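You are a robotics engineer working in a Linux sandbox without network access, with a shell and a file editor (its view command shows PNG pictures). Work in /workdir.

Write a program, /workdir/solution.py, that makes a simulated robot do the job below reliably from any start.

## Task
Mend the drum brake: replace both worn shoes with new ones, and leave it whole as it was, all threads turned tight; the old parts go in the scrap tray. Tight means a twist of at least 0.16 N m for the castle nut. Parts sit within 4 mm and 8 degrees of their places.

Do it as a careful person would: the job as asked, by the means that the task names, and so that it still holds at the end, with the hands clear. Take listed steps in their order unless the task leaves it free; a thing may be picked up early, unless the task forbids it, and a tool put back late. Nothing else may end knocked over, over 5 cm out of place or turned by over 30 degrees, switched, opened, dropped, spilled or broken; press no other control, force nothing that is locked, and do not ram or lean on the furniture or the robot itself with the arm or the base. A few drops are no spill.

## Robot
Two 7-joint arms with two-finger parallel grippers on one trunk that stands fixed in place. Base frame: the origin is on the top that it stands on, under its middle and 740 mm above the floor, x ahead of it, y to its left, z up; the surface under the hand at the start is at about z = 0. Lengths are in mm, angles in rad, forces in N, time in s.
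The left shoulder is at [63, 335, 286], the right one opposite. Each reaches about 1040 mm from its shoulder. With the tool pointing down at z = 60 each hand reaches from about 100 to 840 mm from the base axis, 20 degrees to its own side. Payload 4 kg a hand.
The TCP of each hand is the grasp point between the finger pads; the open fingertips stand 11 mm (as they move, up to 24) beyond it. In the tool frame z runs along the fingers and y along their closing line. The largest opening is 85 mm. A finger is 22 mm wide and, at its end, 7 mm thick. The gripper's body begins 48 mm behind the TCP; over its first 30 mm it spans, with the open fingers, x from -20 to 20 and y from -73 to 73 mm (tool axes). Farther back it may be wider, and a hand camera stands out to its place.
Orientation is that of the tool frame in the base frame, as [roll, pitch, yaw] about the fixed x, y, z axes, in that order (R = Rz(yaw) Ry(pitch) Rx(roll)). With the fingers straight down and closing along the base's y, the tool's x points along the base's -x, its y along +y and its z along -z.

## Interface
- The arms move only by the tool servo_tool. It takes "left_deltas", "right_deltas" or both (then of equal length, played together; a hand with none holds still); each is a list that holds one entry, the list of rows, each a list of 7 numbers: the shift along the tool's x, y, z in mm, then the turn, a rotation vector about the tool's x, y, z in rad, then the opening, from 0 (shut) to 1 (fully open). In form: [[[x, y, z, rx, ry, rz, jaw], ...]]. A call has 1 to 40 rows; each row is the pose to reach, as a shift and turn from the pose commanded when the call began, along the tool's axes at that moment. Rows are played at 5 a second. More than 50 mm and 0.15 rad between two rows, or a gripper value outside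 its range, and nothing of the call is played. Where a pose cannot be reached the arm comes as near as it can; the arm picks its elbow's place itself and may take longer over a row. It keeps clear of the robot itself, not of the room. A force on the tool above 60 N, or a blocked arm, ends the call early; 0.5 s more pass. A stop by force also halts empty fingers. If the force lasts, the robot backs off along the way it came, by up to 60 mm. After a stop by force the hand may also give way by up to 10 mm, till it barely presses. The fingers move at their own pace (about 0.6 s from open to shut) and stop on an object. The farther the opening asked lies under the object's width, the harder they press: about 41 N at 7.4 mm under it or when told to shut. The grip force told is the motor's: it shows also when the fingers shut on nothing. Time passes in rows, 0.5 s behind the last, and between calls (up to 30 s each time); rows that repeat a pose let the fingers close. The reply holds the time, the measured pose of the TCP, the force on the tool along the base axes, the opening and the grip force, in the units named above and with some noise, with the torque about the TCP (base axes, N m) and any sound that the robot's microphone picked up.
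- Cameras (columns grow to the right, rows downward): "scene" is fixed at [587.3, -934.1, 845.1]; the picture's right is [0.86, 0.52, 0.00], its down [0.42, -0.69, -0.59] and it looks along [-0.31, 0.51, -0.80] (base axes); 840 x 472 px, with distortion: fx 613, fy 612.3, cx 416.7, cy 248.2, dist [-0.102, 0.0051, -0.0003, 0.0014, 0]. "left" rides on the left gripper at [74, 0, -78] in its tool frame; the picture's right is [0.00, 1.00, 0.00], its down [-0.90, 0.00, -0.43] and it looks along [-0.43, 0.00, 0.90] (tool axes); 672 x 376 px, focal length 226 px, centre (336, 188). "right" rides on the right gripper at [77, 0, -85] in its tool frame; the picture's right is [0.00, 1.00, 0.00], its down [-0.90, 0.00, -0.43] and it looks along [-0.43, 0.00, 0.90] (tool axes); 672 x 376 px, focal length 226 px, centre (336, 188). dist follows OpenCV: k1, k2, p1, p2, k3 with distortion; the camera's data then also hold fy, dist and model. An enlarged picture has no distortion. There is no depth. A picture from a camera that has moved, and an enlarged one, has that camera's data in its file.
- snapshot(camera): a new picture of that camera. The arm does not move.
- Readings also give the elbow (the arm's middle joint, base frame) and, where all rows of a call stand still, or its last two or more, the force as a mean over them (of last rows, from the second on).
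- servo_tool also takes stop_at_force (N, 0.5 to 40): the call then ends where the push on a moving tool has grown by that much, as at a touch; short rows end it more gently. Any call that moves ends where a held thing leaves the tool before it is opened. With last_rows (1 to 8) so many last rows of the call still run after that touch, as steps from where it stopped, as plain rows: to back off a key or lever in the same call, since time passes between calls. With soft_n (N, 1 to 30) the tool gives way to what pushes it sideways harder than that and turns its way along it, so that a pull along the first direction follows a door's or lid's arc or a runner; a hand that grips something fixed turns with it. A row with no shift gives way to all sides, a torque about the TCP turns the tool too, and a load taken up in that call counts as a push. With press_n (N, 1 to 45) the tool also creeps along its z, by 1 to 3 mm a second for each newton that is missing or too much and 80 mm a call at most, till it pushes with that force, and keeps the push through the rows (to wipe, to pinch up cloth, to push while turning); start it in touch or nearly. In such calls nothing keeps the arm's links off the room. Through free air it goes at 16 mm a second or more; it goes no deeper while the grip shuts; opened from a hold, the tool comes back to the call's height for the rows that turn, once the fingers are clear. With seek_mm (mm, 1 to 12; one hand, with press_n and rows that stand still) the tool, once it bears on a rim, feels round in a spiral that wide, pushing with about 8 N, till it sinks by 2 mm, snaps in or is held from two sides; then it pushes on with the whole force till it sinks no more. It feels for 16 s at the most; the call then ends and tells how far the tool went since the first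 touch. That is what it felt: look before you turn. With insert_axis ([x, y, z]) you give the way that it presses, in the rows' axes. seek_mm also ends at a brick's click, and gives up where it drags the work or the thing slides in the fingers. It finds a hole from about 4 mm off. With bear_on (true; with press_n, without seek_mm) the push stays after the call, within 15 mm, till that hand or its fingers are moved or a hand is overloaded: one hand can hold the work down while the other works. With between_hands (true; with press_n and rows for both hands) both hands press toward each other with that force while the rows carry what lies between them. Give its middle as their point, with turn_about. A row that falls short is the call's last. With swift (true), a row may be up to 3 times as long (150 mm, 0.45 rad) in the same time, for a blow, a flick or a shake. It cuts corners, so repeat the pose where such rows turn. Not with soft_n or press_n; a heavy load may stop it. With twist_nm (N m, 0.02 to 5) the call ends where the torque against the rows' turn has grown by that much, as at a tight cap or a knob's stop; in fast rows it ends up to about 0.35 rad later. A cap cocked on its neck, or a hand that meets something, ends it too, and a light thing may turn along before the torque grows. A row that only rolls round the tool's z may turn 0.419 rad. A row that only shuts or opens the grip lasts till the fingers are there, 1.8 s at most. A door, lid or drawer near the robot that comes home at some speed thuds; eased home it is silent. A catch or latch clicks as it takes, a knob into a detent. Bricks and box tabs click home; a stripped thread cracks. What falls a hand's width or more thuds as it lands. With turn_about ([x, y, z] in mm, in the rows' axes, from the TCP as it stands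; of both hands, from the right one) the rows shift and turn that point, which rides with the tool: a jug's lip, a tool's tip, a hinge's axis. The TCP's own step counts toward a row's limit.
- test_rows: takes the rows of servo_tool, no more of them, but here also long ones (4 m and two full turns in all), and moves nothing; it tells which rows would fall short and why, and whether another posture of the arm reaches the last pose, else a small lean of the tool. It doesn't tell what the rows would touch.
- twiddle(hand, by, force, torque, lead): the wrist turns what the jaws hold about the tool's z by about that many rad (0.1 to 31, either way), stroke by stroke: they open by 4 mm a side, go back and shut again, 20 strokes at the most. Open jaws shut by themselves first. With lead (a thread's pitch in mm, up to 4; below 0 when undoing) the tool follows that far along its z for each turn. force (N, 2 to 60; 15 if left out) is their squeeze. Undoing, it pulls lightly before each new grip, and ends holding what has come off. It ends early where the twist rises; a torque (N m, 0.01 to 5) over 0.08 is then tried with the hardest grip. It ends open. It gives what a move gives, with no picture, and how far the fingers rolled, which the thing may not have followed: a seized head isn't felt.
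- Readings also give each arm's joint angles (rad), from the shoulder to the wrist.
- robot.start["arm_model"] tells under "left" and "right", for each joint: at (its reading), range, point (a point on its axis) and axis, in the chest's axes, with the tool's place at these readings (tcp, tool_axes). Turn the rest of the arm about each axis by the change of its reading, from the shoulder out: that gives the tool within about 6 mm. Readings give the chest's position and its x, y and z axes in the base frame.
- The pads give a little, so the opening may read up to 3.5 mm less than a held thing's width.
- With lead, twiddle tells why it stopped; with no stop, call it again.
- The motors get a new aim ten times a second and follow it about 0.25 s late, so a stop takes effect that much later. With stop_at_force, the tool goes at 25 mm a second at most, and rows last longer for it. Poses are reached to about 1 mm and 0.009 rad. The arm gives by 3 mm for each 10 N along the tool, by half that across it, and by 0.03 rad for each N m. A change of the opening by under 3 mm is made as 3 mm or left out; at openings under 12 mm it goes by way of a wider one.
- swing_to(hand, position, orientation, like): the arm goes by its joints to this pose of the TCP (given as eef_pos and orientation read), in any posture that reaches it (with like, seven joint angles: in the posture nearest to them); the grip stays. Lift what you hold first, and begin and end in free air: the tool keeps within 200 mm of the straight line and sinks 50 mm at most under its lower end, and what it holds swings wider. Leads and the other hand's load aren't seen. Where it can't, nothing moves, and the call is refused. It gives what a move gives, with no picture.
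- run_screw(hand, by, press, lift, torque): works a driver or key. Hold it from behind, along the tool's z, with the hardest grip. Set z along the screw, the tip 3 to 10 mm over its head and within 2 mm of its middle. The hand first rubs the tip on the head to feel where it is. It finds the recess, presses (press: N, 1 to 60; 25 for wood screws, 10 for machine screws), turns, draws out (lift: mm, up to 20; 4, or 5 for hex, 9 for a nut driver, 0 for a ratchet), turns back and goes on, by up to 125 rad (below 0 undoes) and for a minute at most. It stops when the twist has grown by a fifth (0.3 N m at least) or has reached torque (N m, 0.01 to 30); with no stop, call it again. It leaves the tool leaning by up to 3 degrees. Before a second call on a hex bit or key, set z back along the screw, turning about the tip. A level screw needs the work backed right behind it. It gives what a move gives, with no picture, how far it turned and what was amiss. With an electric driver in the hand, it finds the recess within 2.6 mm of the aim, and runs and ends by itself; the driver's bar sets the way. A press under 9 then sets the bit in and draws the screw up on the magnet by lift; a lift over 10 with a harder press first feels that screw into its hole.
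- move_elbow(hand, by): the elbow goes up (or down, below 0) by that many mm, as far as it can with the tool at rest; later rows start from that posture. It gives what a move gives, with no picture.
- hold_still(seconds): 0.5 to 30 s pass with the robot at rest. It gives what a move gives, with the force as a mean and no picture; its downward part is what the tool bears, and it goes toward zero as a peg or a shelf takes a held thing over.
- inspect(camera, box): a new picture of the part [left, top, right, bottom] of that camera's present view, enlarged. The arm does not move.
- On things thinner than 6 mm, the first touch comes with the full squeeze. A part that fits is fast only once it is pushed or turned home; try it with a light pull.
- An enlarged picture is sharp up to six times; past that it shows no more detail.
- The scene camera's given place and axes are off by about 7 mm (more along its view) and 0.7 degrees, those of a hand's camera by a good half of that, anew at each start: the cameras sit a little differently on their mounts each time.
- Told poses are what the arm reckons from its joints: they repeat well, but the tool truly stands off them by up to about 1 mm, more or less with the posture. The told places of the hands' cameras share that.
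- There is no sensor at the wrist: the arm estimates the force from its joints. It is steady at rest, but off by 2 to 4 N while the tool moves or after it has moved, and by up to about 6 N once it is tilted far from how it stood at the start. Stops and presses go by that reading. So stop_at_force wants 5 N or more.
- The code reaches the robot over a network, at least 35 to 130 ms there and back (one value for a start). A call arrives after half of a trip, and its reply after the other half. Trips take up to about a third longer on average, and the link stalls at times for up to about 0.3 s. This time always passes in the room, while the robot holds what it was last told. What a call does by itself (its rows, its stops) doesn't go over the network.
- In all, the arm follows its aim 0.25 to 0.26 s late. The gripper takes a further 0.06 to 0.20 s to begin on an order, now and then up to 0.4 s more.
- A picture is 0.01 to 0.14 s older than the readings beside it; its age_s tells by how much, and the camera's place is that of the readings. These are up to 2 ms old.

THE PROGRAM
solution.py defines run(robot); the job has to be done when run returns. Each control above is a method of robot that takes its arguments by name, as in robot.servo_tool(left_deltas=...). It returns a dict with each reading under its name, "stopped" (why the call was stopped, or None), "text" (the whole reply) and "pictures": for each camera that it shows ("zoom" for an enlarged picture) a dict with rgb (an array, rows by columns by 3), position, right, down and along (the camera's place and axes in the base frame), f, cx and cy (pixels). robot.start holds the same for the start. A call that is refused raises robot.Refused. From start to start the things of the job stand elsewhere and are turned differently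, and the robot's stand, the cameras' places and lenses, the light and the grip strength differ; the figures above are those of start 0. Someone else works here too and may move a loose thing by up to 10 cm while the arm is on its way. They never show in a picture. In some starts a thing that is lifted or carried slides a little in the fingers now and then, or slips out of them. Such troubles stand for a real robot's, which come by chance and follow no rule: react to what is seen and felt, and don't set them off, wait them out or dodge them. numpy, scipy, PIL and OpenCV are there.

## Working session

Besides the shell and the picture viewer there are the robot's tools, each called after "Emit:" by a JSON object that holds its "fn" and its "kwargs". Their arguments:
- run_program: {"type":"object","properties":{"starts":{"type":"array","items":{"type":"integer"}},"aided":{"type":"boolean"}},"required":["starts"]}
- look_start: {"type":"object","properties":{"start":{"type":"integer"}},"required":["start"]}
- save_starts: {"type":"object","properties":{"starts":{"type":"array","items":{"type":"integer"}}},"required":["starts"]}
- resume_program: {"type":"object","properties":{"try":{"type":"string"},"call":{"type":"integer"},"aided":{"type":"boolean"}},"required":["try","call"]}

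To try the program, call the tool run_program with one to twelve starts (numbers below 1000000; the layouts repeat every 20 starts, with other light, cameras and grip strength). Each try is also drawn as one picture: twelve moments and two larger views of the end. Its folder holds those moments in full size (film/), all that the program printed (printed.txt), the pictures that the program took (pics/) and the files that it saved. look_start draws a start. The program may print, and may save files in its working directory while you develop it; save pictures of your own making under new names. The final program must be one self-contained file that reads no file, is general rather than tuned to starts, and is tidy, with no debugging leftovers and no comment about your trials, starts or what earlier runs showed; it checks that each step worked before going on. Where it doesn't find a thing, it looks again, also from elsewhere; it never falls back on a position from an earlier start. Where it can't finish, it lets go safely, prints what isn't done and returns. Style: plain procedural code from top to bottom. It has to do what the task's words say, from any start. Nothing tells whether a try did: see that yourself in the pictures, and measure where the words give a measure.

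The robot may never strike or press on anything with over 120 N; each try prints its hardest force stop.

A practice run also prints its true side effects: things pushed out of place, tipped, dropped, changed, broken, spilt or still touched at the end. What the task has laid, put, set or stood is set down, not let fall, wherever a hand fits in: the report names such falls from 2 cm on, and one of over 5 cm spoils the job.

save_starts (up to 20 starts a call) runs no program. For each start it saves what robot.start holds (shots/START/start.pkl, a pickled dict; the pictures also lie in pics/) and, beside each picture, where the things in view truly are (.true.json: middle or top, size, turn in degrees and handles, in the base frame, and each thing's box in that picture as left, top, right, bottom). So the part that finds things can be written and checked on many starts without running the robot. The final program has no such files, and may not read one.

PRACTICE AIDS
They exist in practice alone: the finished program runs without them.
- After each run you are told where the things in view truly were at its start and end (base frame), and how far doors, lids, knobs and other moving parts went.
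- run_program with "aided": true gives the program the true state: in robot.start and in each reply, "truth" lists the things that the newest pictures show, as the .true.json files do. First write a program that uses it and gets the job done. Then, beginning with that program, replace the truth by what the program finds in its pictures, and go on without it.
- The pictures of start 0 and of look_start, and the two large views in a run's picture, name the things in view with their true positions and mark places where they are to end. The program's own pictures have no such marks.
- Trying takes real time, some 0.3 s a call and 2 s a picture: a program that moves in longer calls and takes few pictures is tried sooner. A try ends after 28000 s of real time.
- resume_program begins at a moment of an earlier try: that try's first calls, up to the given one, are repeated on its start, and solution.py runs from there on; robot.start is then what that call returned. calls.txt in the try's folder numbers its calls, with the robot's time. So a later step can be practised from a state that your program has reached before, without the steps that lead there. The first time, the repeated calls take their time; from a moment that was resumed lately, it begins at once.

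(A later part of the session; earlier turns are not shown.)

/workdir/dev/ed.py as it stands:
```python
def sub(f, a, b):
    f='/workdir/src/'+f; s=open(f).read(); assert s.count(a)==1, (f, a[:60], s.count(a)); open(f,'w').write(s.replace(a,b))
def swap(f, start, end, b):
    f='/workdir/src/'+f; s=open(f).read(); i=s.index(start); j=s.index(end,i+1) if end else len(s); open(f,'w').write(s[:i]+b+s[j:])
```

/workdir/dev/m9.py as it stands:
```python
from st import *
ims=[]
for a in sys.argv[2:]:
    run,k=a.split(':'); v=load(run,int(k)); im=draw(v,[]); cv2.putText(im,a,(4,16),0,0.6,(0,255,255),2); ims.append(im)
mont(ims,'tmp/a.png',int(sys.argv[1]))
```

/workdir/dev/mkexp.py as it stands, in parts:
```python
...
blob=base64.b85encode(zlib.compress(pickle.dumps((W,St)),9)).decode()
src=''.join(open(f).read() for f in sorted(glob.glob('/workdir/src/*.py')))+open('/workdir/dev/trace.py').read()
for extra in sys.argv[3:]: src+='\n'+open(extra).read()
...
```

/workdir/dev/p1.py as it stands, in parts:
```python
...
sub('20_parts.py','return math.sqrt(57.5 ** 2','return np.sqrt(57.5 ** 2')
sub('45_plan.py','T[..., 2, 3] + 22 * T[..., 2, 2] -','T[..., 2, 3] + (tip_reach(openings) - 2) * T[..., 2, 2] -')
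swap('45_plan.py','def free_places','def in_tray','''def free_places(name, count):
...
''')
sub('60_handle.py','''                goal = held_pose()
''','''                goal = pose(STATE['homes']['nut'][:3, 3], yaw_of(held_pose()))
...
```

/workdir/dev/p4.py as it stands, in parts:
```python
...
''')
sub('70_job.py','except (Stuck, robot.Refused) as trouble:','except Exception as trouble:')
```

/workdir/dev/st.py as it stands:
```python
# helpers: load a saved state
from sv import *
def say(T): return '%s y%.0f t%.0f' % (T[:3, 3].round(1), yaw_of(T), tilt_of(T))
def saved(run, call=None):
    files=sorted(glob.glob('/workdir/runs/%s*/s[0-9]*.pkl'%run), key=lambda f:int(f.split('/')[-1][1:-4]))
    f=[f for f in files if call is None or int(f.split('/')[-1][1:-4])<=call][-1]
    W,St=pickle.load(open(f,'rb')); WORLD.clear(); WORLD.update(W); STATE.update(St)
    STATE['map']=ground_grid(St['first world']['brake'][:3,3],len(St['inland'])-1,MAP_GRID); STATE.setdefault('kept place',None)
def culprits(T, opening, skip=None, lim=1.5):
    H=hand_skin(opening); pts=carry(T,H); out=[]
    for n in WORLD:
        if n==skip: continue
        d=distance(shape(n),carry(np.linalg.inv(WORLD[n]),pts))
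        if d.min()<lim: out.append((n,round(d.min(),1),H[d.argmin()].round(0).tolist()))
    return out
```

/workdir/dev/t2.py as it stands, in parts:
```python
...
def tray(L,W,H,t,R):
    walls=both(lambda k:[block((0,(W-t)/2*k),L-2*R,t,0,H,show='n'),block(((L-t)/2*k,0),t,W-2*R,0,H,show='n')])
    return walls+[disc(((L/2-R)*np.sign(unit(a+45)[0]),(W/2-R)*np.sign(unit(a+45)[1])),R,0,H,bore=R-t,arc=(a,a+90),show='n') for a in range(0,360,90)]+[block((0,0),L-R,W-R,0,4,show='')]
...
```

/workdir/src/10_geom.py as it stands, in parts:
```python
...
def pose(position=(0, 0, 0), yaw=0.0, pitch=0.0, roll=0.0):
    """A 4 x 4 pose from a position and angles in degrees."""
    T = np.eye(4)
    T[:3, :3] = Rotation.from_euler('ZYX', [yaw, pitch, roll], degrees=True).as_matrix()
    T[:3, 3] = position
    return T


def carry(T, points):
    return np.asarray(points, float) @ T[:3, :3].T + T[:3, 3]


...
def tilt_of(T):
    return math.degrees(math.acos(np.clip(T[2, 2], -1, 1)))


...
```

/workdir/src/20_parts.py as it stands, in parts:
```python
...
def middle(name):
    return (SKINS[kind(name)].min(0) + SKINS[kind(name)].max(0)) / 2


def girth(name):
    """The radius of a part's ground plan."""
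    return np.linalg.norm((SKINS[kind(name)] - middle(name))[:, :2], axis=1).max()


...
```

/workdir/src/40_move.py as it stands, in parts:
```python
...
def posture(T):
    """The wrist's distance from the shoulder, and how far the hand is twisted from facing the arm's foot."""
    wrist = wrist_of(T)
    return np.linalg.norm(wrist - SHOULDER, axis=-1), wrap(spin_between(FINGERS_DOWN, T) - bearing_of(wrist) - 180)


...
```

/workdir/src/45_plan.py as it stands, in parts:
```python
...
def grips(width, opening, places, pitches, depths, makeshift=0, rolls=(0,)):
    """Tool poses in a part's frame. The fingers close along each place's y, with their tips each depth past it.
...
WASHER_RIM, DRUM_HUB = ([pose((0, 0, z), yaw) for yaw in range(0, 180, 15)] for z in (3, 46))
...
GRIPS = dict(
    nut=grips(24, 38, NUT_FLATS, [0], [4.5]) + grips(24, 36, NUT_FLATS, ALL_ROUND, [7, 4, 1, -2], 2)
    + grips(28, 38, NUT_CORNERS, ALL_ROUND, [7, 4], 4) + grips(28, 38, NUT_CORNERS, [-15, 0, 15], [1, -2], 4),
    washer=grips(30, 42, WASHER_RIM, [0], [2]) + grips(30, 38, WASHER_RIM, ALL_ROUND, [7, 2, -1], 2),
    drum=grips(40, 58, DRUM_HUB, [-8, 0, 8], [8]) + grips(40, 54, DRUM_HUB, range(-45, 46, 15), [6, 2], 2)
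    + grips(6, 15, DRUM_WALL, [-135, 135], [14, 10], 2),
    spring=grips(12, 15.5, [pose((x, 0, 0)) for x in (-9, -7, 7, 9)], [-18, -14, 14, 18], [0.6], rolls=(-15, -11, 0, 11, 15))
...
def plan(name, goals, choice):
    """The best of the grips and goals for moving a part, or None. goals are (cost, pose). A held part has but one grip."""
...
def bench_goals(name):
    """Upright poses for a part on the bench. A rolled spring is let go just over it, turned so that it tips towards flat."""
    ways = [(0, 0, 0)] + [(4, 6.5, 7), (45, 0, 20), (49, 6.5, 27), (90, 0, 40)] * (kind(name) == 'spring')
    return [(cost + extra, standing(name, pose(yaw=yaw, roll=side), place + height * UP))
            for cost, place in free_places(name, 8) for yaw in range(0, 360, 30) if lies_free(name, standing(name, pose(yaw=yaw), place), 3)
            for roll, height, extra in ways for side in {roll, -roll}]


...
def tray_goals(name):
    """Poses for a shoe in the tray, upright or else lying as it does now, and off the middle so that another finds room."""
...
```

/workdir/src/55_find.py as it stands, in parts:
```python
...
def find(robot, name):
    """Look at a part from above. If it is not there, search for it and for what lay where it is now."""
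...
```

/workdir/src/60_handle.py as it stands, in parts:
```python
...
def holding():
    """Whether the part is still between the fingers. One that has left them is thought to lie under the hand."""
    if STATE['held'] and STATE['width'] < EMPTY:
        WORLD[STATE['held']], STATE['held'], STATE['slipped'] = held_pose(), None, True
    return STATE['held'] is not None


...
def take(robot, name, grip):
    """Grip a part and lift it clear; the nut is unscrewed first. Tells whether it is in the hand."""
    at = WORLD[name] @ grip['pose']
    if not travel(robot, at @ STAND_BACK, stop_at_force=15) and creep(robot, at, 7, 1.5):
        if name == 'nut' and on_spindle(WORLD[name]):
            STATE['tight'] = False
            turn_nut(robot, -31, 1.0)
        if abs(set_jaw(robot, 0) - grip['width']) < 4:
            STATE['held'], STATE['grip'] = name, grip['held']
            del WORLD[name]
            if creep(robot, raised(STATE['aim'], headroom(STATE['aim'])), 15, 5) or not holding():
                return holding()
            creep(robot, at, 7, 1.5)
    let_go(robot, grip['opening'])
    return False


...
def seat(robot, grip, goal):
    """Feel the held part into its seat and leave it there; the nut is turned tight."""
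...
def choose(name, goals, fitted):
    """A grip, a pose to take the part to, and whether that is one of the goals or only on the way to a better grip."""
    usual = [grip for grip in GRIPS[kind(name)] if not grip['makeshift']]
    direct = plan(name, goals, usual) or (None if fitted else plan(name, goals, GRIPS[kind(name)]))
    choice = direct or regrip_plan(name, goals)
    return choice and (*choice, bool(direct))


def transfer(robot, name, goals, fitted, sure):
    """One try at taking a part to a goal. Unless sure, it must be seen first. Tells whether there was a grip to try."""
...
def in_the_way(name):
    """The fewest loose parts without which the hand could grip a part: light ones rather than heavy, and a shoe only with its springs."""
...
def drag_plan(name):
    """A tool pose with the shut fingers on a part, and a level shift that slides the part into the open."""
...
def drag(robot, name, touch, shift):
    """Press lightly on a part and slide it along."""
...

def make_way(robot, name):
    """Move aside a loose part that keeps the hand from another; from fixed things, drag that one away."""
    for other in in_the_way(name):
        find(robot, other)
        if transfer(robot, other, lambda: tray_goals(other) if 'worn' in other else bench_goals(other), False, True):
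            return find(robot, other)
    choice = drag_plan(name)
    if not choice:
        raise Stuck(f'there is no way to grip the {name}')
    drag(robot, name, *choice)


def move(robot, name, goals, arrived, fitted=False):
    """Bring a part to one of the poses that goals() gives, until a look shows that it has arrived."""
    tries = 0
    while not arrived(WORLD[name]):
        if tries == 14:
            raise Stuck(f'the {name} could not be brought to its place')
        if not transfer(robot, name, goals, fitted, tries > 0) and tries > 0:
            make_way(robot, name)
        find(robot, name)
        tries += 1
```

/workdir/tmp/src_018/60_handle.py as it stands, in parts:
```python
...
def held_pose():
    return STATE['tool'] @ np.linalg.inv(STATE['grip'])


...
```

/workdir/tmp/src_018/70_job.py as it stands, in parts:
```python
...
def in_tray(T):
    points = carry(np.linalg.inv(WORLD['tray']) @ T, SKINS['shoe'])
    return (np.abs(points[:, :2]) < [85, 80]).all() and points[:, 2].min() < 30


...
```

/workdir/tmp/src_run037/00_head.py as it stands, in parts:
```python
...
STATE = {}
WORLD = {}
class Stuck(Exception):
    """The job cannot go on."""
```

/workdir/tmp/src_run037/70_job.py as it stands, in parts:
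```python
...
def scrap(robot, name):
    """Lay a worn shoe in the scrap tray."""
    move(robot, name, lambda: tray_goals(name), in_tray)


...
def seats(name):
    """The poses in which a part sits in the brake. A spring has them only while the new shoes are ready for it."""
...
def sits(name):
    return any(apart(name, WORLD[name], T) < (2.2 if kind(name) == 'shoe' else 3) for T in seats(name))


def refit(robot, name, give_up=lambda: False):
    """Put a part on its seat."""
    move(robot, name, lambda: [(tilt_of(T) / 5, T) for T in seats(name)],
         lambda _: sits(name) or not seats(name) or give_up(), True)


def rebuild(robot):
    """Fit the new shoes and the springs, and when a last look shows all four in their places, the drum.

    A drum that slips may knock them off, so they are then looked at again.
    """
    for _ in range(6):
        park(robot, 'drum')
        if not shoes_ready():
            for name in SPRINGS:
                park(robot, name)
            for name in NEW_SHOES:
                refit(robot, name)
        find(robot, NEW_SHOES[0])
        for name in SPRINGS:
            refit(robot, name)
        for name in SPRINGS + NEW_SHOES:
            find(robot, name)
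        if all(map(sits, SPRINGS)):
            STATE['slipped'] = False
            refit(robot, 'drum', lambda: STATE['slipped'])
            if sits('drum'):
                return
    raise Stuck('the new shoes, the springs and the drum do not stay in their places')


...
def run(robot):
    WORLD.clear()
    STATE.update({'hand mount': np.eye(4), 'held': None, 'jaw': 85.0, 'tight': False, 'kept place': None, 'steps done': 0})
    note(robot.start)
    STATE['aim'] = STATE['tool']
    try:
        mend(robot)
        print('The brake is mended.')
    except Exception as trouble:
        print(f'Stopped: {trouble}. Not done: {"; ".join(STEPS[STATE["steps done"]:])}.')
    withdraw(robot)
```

Emit:
{"fn": "resume_program", "kwargs": {"try": "037_start121", "call": 250, "aided": true}}

```text
start 121: the program ran to its end; ended at 1171 s after 60 calls; force stops 0; side effects: none; picture: runs/039_start121/film.png
truly, at the start (base frame, mm): new brake shoe middle [454.0, -645.0, 14.0], turned 134.0 degrees; new brake shoe middle [538.0, -549.0, 14.0], turned -129.0 degrees; brake drum middle [368.0, -467.0, 74.0], turned -45.0 degrees; thick brass washer middle [368.0, -467.0, 104.0], turned -45.0 degrees; castle nut middle [368.0, -467.0, 114.0], turned -45.0 degrees; scrap tray top [230.0, -209.0, 4.0], turned -45.0 degrees; leaflet middle [653.0, -310.0, 133.0], turned -60.0 degrees
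truly, at the end (base frame, mm): new brake shoe middle [454.0, -645.0, 14.0], turned 134.0 degrees; green return spring middle [347.0, -488.0, 66.0], turned -45.0 degrees; new brake shoe middle [520.0, -569.0, 14.0], turned -131.0 degrees; green return spring middle [389.0, -445.0, 66.0], turned -45.0 degrees; brake drum middle [423.0, -290.0, 27.0], turned 52.0 degrees; thick brass washer middle [284.0, -558.0, 3.0], turned -46.0 degrees; castle nut middle [327.0, -609.0, 8.0], turned 30.0 degrees; worn shoe middle [391.0, -490.0, 59.0], turned -45.0 degrees; worn shoe middle [344.0, -443.0, 59.0], turned 135.0 degrees; scrap tray top [230.0, -209.0, 4.0], turned -45.0 degrees; scrap tray middle [230.0, -209.0, 18.0], turned -45.0 degrees; leaflet middle [662.0, -304.0, 133.0], turned -59.0 degrees
The brake is mended.
```

```bash
cd /workdir && grep -v "fits\|elbow" runs/039_start121/log.txt | cut -c1-180
```

```text
252  970   glance drum False [ 500. -470.  113.] y110.0 t0.0 q 0.14 0.14 0.15 0.18 v1  TRUE d[-44.   34.  111.2] y146.0 t176
261  993     places [[544.0, -504.0, 29.0], [547.0, -504.0, 41.0], [537.0, -507.0, 47.0]] 77s
269 1039     identify [ 545.  -502.3   55.5] y31.0 t176.3 q 0.91 v6 75s
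269 1039   examine drum True  TRUE d[-0.4  0.6 -0.7] y146.0 t176
269 1039   HUNT drum [ 500. -470.  140.] True [ 545.  -502.3   55.5] y103.0 t176.3 0.08 0.09 0.14 0.15 v9 153s  TRUE d[-0.4  0.6 -0.7] y146.0 t176
269 1039 plan drum NONE 96 0s
269 1039 plan drum NONE 96 0s
269 1039 plan drum to [ 430.8 -264.3   67.7] y165.0 t90.0 G [ 52. -39.  -4.] [0.35 0.61 0.71] mk post [394.  86.] [472.  36.] tight 0.6 0.0 2s
272 1077   glance drum True [ 545.1 -502.5   55.5] y105.3 t176.3 q 0.86 0.84 0.86 0.87 v10  TRUE d[-0.2  0.3 -0.7] y146.0 t176
277 1093   take drum True w 6.0 z 100
279 1098     !  ['right hand out of reach, approached as far as the arm can: row 1'] [494.1, -462.3, 99.9]
282 1106   grip [ 0.5 -0.1 -1. ] [ 3.  -0.4  0.8] q 0.70 0.72 0.83 v11 w 6.0  TRUE d[ 0.6 -0.2  0.4] y167.0 t90
284 1111   bring 0.8 F [-2.5 -0.5 -0.7]
290 1118   glance drum True [ 432.  -265.6   67.7] y164.1 t90.0 q 0.53 0.53 0.67 0.67 v12  TRUE d[-0.4 -0.8  0.7] y164.0 t90
290 1118 plan drum NONE 96 0s
290 1118 plan drum to [ 423.8 -290.6   -0.1] y120.0 t0.0 G [-13.  -7.  61.] [ 0.61  0.35 -0.71] mk post [371. 107.] [571. -22.] tight 0.4 0.0 1s
292 1128   glance drum True [ 431.5 -265.9   67.7] y164.4 t90.0 q 0.46 0.47 0.73 0.73 v13  TRUE d[-0.9 -1.1  0.7] y164.0 t90
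297 1146   take drum True w 39.6 z 121
301 1153   grip [-0.  0.  0.] [0. 0. 0.] q 0.14 0.19 0.18 v14 w 39.6  TRUE d[ 8.  -4.4 -1.3] y53.0 t23
303 1158   bring 1.1 F [ 0.7 -2.2 -0.6]
309 1165   glance drum True [ 422.6 -289.2   -0.1] y123.9 t0.0 q 0.42 0.42 0.93 0.93 v15  TRUE d[-0.4  0.8  0.1] y52.0 t0
```

```bash
cd /workdir && awk '$1>=195 && $1<=236' runs/037_start139/log.txt | grep -v "fits\|elbow\|NONE" | cut -c1-200; sed -n '198,206p' runs/037_start139/calls.txt; python3 dev/m9.py 3 037_start139:60 037_start139:61 037_start139:70
```

```text
195  796   ** hunt first spring v52 OK [265.0, -489.0, 14.0] 12.0 99
195  796 plan first spring to [ 426.  -724.6   12.4] y-30.0 t49.0 G [-16.  21.  -8.] [-0.   -0.94  0.34] mk post [ 289. -109.] [502.  -7.] tight 4.6 4.1 4s
199  825   glance first spring True [ 266.  -490.4   14.6] y-167.7 t98.3 q 0.56 0.56 0.64 0.63 v60  TRUE d[ 1.  -1.4  0.6] y12.0 t99
204  837     ! stopped in row 3 (right hand): the force on the tool passed its limit at 60 N (the reading [] [275.9, -495.0, 46.7]
205  840   take first spring False w 0.0 z 80
207  843   glance first spring False [ 266.5 -489.3   54.3] y-167.9 t79.1 q 0.20 0.16 0.23 0.19 v61  TRUE d[ 0.5  0.7 40.3] y12.0 t90
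215  860     places [[267.0, -491.0, 15.0], [260.0, -496.0, 33.0]] 51s
222  904     !  ['right hand out of reach, approached as far as the arm can: row 1'] [223.9, -466.6, 118.8]
224  908     identify [ 267.1 -490.2   14.3] y-167.9 t90.1 q 0.65 v66 14s
224  908   examine first spring True  TRUE d[ 1.1 -0.2  0.3] y12.0 t90
224  908   HUNT first spring [ 266. -489.   54.] True [ 267.1 -490.2   14.3] y-167.9 t90.1 .17 0.19 0.21 0.19 v69 65s  TRUE d[ 1.1 -0.2  0.3] y12.0 t90
225  908   ** hunt first spring v62 OK [266.0, -490.0, 14.0] 12.0 90
225  908 plan first spring to [ 426.  -724.6   12.4] y-30.0 t49.0 G [-16.  22.  -4.] [-0.   -0.98  0.17] mk post [ 281. -110.] [502.  -7.] tight 4.8 4.1 3s
226  928     !  ['right hand out of reach, approached as far as the arm can: row 1'] [292.5, -447.2, 118.7]
228  931   glance first spring True [ 266.5 -490.4   14.3] y-168.1 t90.1 q 0.59 0.60 0.62 0.62 v70  TRUE d[ 0.5 -0.4  0.3] y12.0 t90
233  946   take first spring True w 12.0 z 84
236  953   grip [ 0.9  0.1 -2.3] [-1.9  2.6  0.3] q 0.16 0.52 0.59 0.58 v71 w 12.0  TRUE d[-1.3 -2.  -2. ] y150.0 t62
198 825.2 s servo_tool
199 825.2 s inspect
200 829.1 s servo_tool
201 833.6 s servo_tool
202 834.4 s servo_tool
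203 835.5 s servo_tool
204 836.6 s servo_tool
205 839.7 s servo_tool
206 842.8 s servo_tool
```

View /workdir/tmp/a.png

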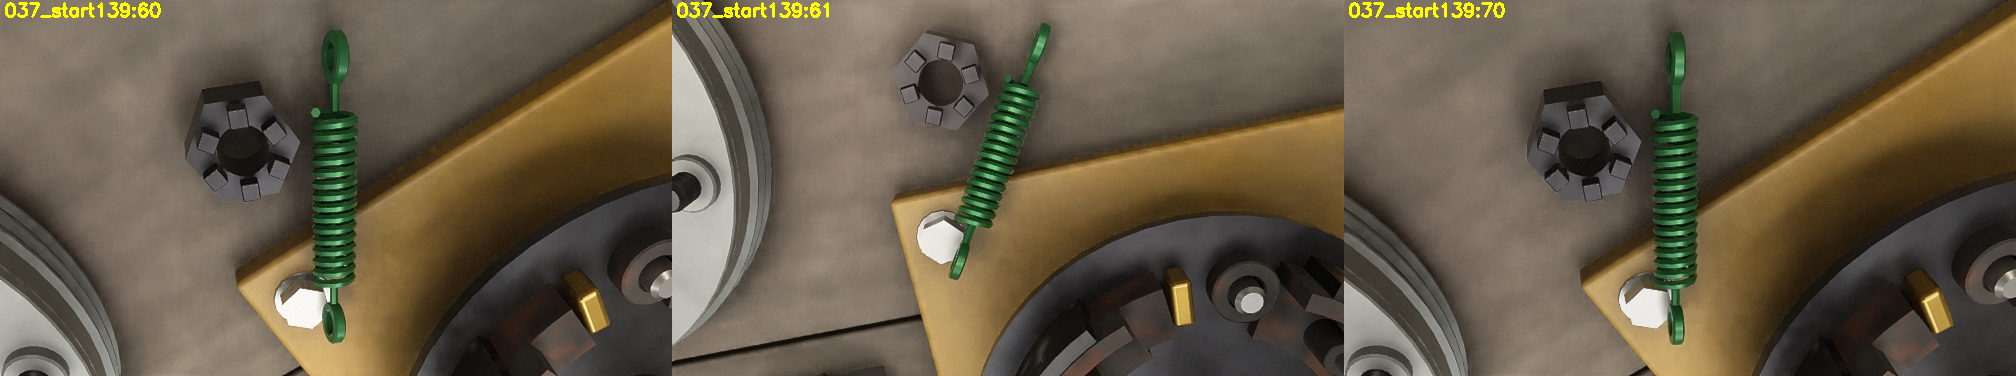

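```bash
cd /workdir && python3 - <<'E'
import sys; sys.path.insert(0,'/workdir/dev')
from ed import *
sub('45_plan.py',"grips(40, 54, DRUM_HUB, range(-45, 46, 15), [6, 2], 2)\n    + grips(6, 15,","grips(40, 54, DRUM_HUB, range(-30, 31, 15), [6, 2], 2)\n    + grips(40, 54, DRUM_HUB, [-45, 45], [6, 2], 7) + grips(6, 15,")
swap('60_handle.py','def make_way(robot, name):','def move(robot','''def trust_ground(name):
    """Take the ground just round a part at the bench's rim to be free. Tells whether that is news."""
    span = np.linalg.norm((STATE['map'] - carry(WORLD[name], middle(name)))[..., :2], axis=-1)
    funnel = 2.5 * (span - girth(name) - 25).clip(0)
    news = (STATE['heights'] > funnel + 10).any()
    STATE['heights'] = np.minimum(STATE['heights'], funnel)
    return news


def make_way(robot, name):
    """Move aside a loose part that keeps the hand from another; from fixed things, drag that one away."""
    for other in in_the_way(name):
        find(robot, other)
        if transfer(robot, other, lambda: tray_goals(other) if 'worn' in other else bench_goals(other), False, True):
            find(robot, other)
            return
    if not trust_ground(name):
        choice = drag_plan(name)
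        if not choice:
            raise Stuck(f'there is no way to grip the {name}')
        drag(robot, name, *choice)


''')
E
cat > dev/u5.py <<'E'
from st import *
saved('037_start119'); STATE['held']=None; WORLD['nut']=pose((158.6,-549.3,15.8),-75,0,179.5)
print(choose('nut',bench_goals('nut'),False), trust_ground('nut'), trust_ground('nut'))
r=choose('nut',bench_goals('nut'),False); print(r and (say(r[1]),r[0]['pose'][:3,3].round(),r[0]['pose'][:3,2].round(2),r[0]['width'],np.round(posture(WORLD['nut']@r[0]['pose']))))
E
python3 dev/u5.py; cat src/*.py | awk 'length>120' | wc -l; python3 -m black --version; python3 -m pyflakes --version; python3 -m autopep8 --version;  python3 -m yapf --version
```

```text
None True False
('[ 263.7 -547.9   16.9] y60 t106', array([ -0., -12., -14.]), array([0.  , 0.5 , 0.87]), 24, array([ 315., -131.]))
79
python3.13: No module named black
python3.13: No module named pyflakes
python3.13: No module named autopep8
python3.13: No module named yapf
```

```bash
cd /workdir && python3 - <<'E'
import sys; sys.path.insert(0,'/workdir/dev')
from ed import *
sub('60_handle.py','''        WORLD[STATE['held']], STATE['held'], STATE['slipped'] = held_pose(), None, True
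''','''        STATE['fallen'].add(STATE['held'])
        WORLD[STATE['held']], STATE['held'] = held_pose(), None
''')
sub('60_handle.py','''            del WORLD[name]
''','''            STATE['fallen'].discard(name)
            del WORLD[name]
''')
sub('70_job.py','''    """Lay a worn shoe in the scrap tray."""
    move(robot, name, lambda: tray_goals(name), in_tray)
''','''    """Lay a worn shoe in the scrap tray. One that has fallen in is laid down properly if the hand can get at it."""
    move(robot, name, lambda: tray_goals(name),
         lambda T: in_tray(T) and not (name in STATE['fallen'] and plan(name, tray_goals(name), GRIPS['shoe'])))
    STATE['fallen'].discard(name)
''')
swap('70_job.py','def refit(robot','def rebuild','''def refit(robot, name):
    """Put a part on its seat. This ends early if a spring's seat is gone or if the drum falls."""
    def over(_):
        return not seats(name) or (name == 'drum' if name in STATE['fallen'] else sits(name))

    move(robot, name, lambda: [(tilt_of(T) / 5, T) for T in seats(name)], over, True)


''')
sub('70_job.py','''            STATE['slipped'] = False
            refit(robot, 'drum', lambda: STATE['slipped'])
            if sits('drum'):
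''','''            STATE['fallen'].discard('drum')
            refit(robot, 'drum')
            if 'drum' not in STATE['fallen']:
''')
sub('70_job.py',"""    STATE.update({'hand mount': np.eye(4), 'held': None, 'jaw': 85.0, 'tight': False, 'kept place': None, 'steps done': 0})""",
"""    STATE.update({'hand mount': np.eye(4), 'held': None, 'fallen': set(), 'jaw': 85.0, 'tight': False,
                  'kept place': None, 'steps done': 0})""")
E
sed -i "s/STATE.setdefault('kept place',None)/STATE.setdefault('kept place',None); STATE.setdefault('fallen',set())/" dev/st.py
cp -r src tmp/src_prewrap; cd src; awk 'length>120 {print substr(FILENAME,1,2) ":" FNR ":" length}' *.py | tr '\n' ' '
```

```text
10:66:124 10:133:124 10:138:129 10:149:122 20:12:123 20:40:139 20:44:129 20:54:126 20:61:141 20:62:133 20:63:133 20:67:124 30:116:121 30:158:121 30:237:124 30:267:122 30:271:125 30:296:139 30:301:135 40:46:122 40:77:124 40:82:121 40:92:125 40:100:123 40:160:128 45:9:124 45:28:125 45:34:130 45:45:138 45:46:131 45:47:130 45:72:127 45:80:128 45:84:123 45:99:129 45:133:125 45:137:125 45:140:140 45:151:124 45:165:124 45:170:132 45:173:137 45:180:137 45:182:121 45:183:121 45:184:121 50:11:123 50:25:121 50:33:126 50:43:122 50:44:137 50:45:126 50:52:123 50:54:137 50:60:121 50:81:121 50:84:126 50:151:133 55:33:132 55:34:121 55:54:128 55:77:128 55:80:126 55:107:124 55:127:143 55:131:140 55:137:121 55:146:145 55:155:128 60:25:124 60:73:131 60:106:135 60:155:138 60:157:130 60:164:121 60:173:133 60:174:124 70:54:129 
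```

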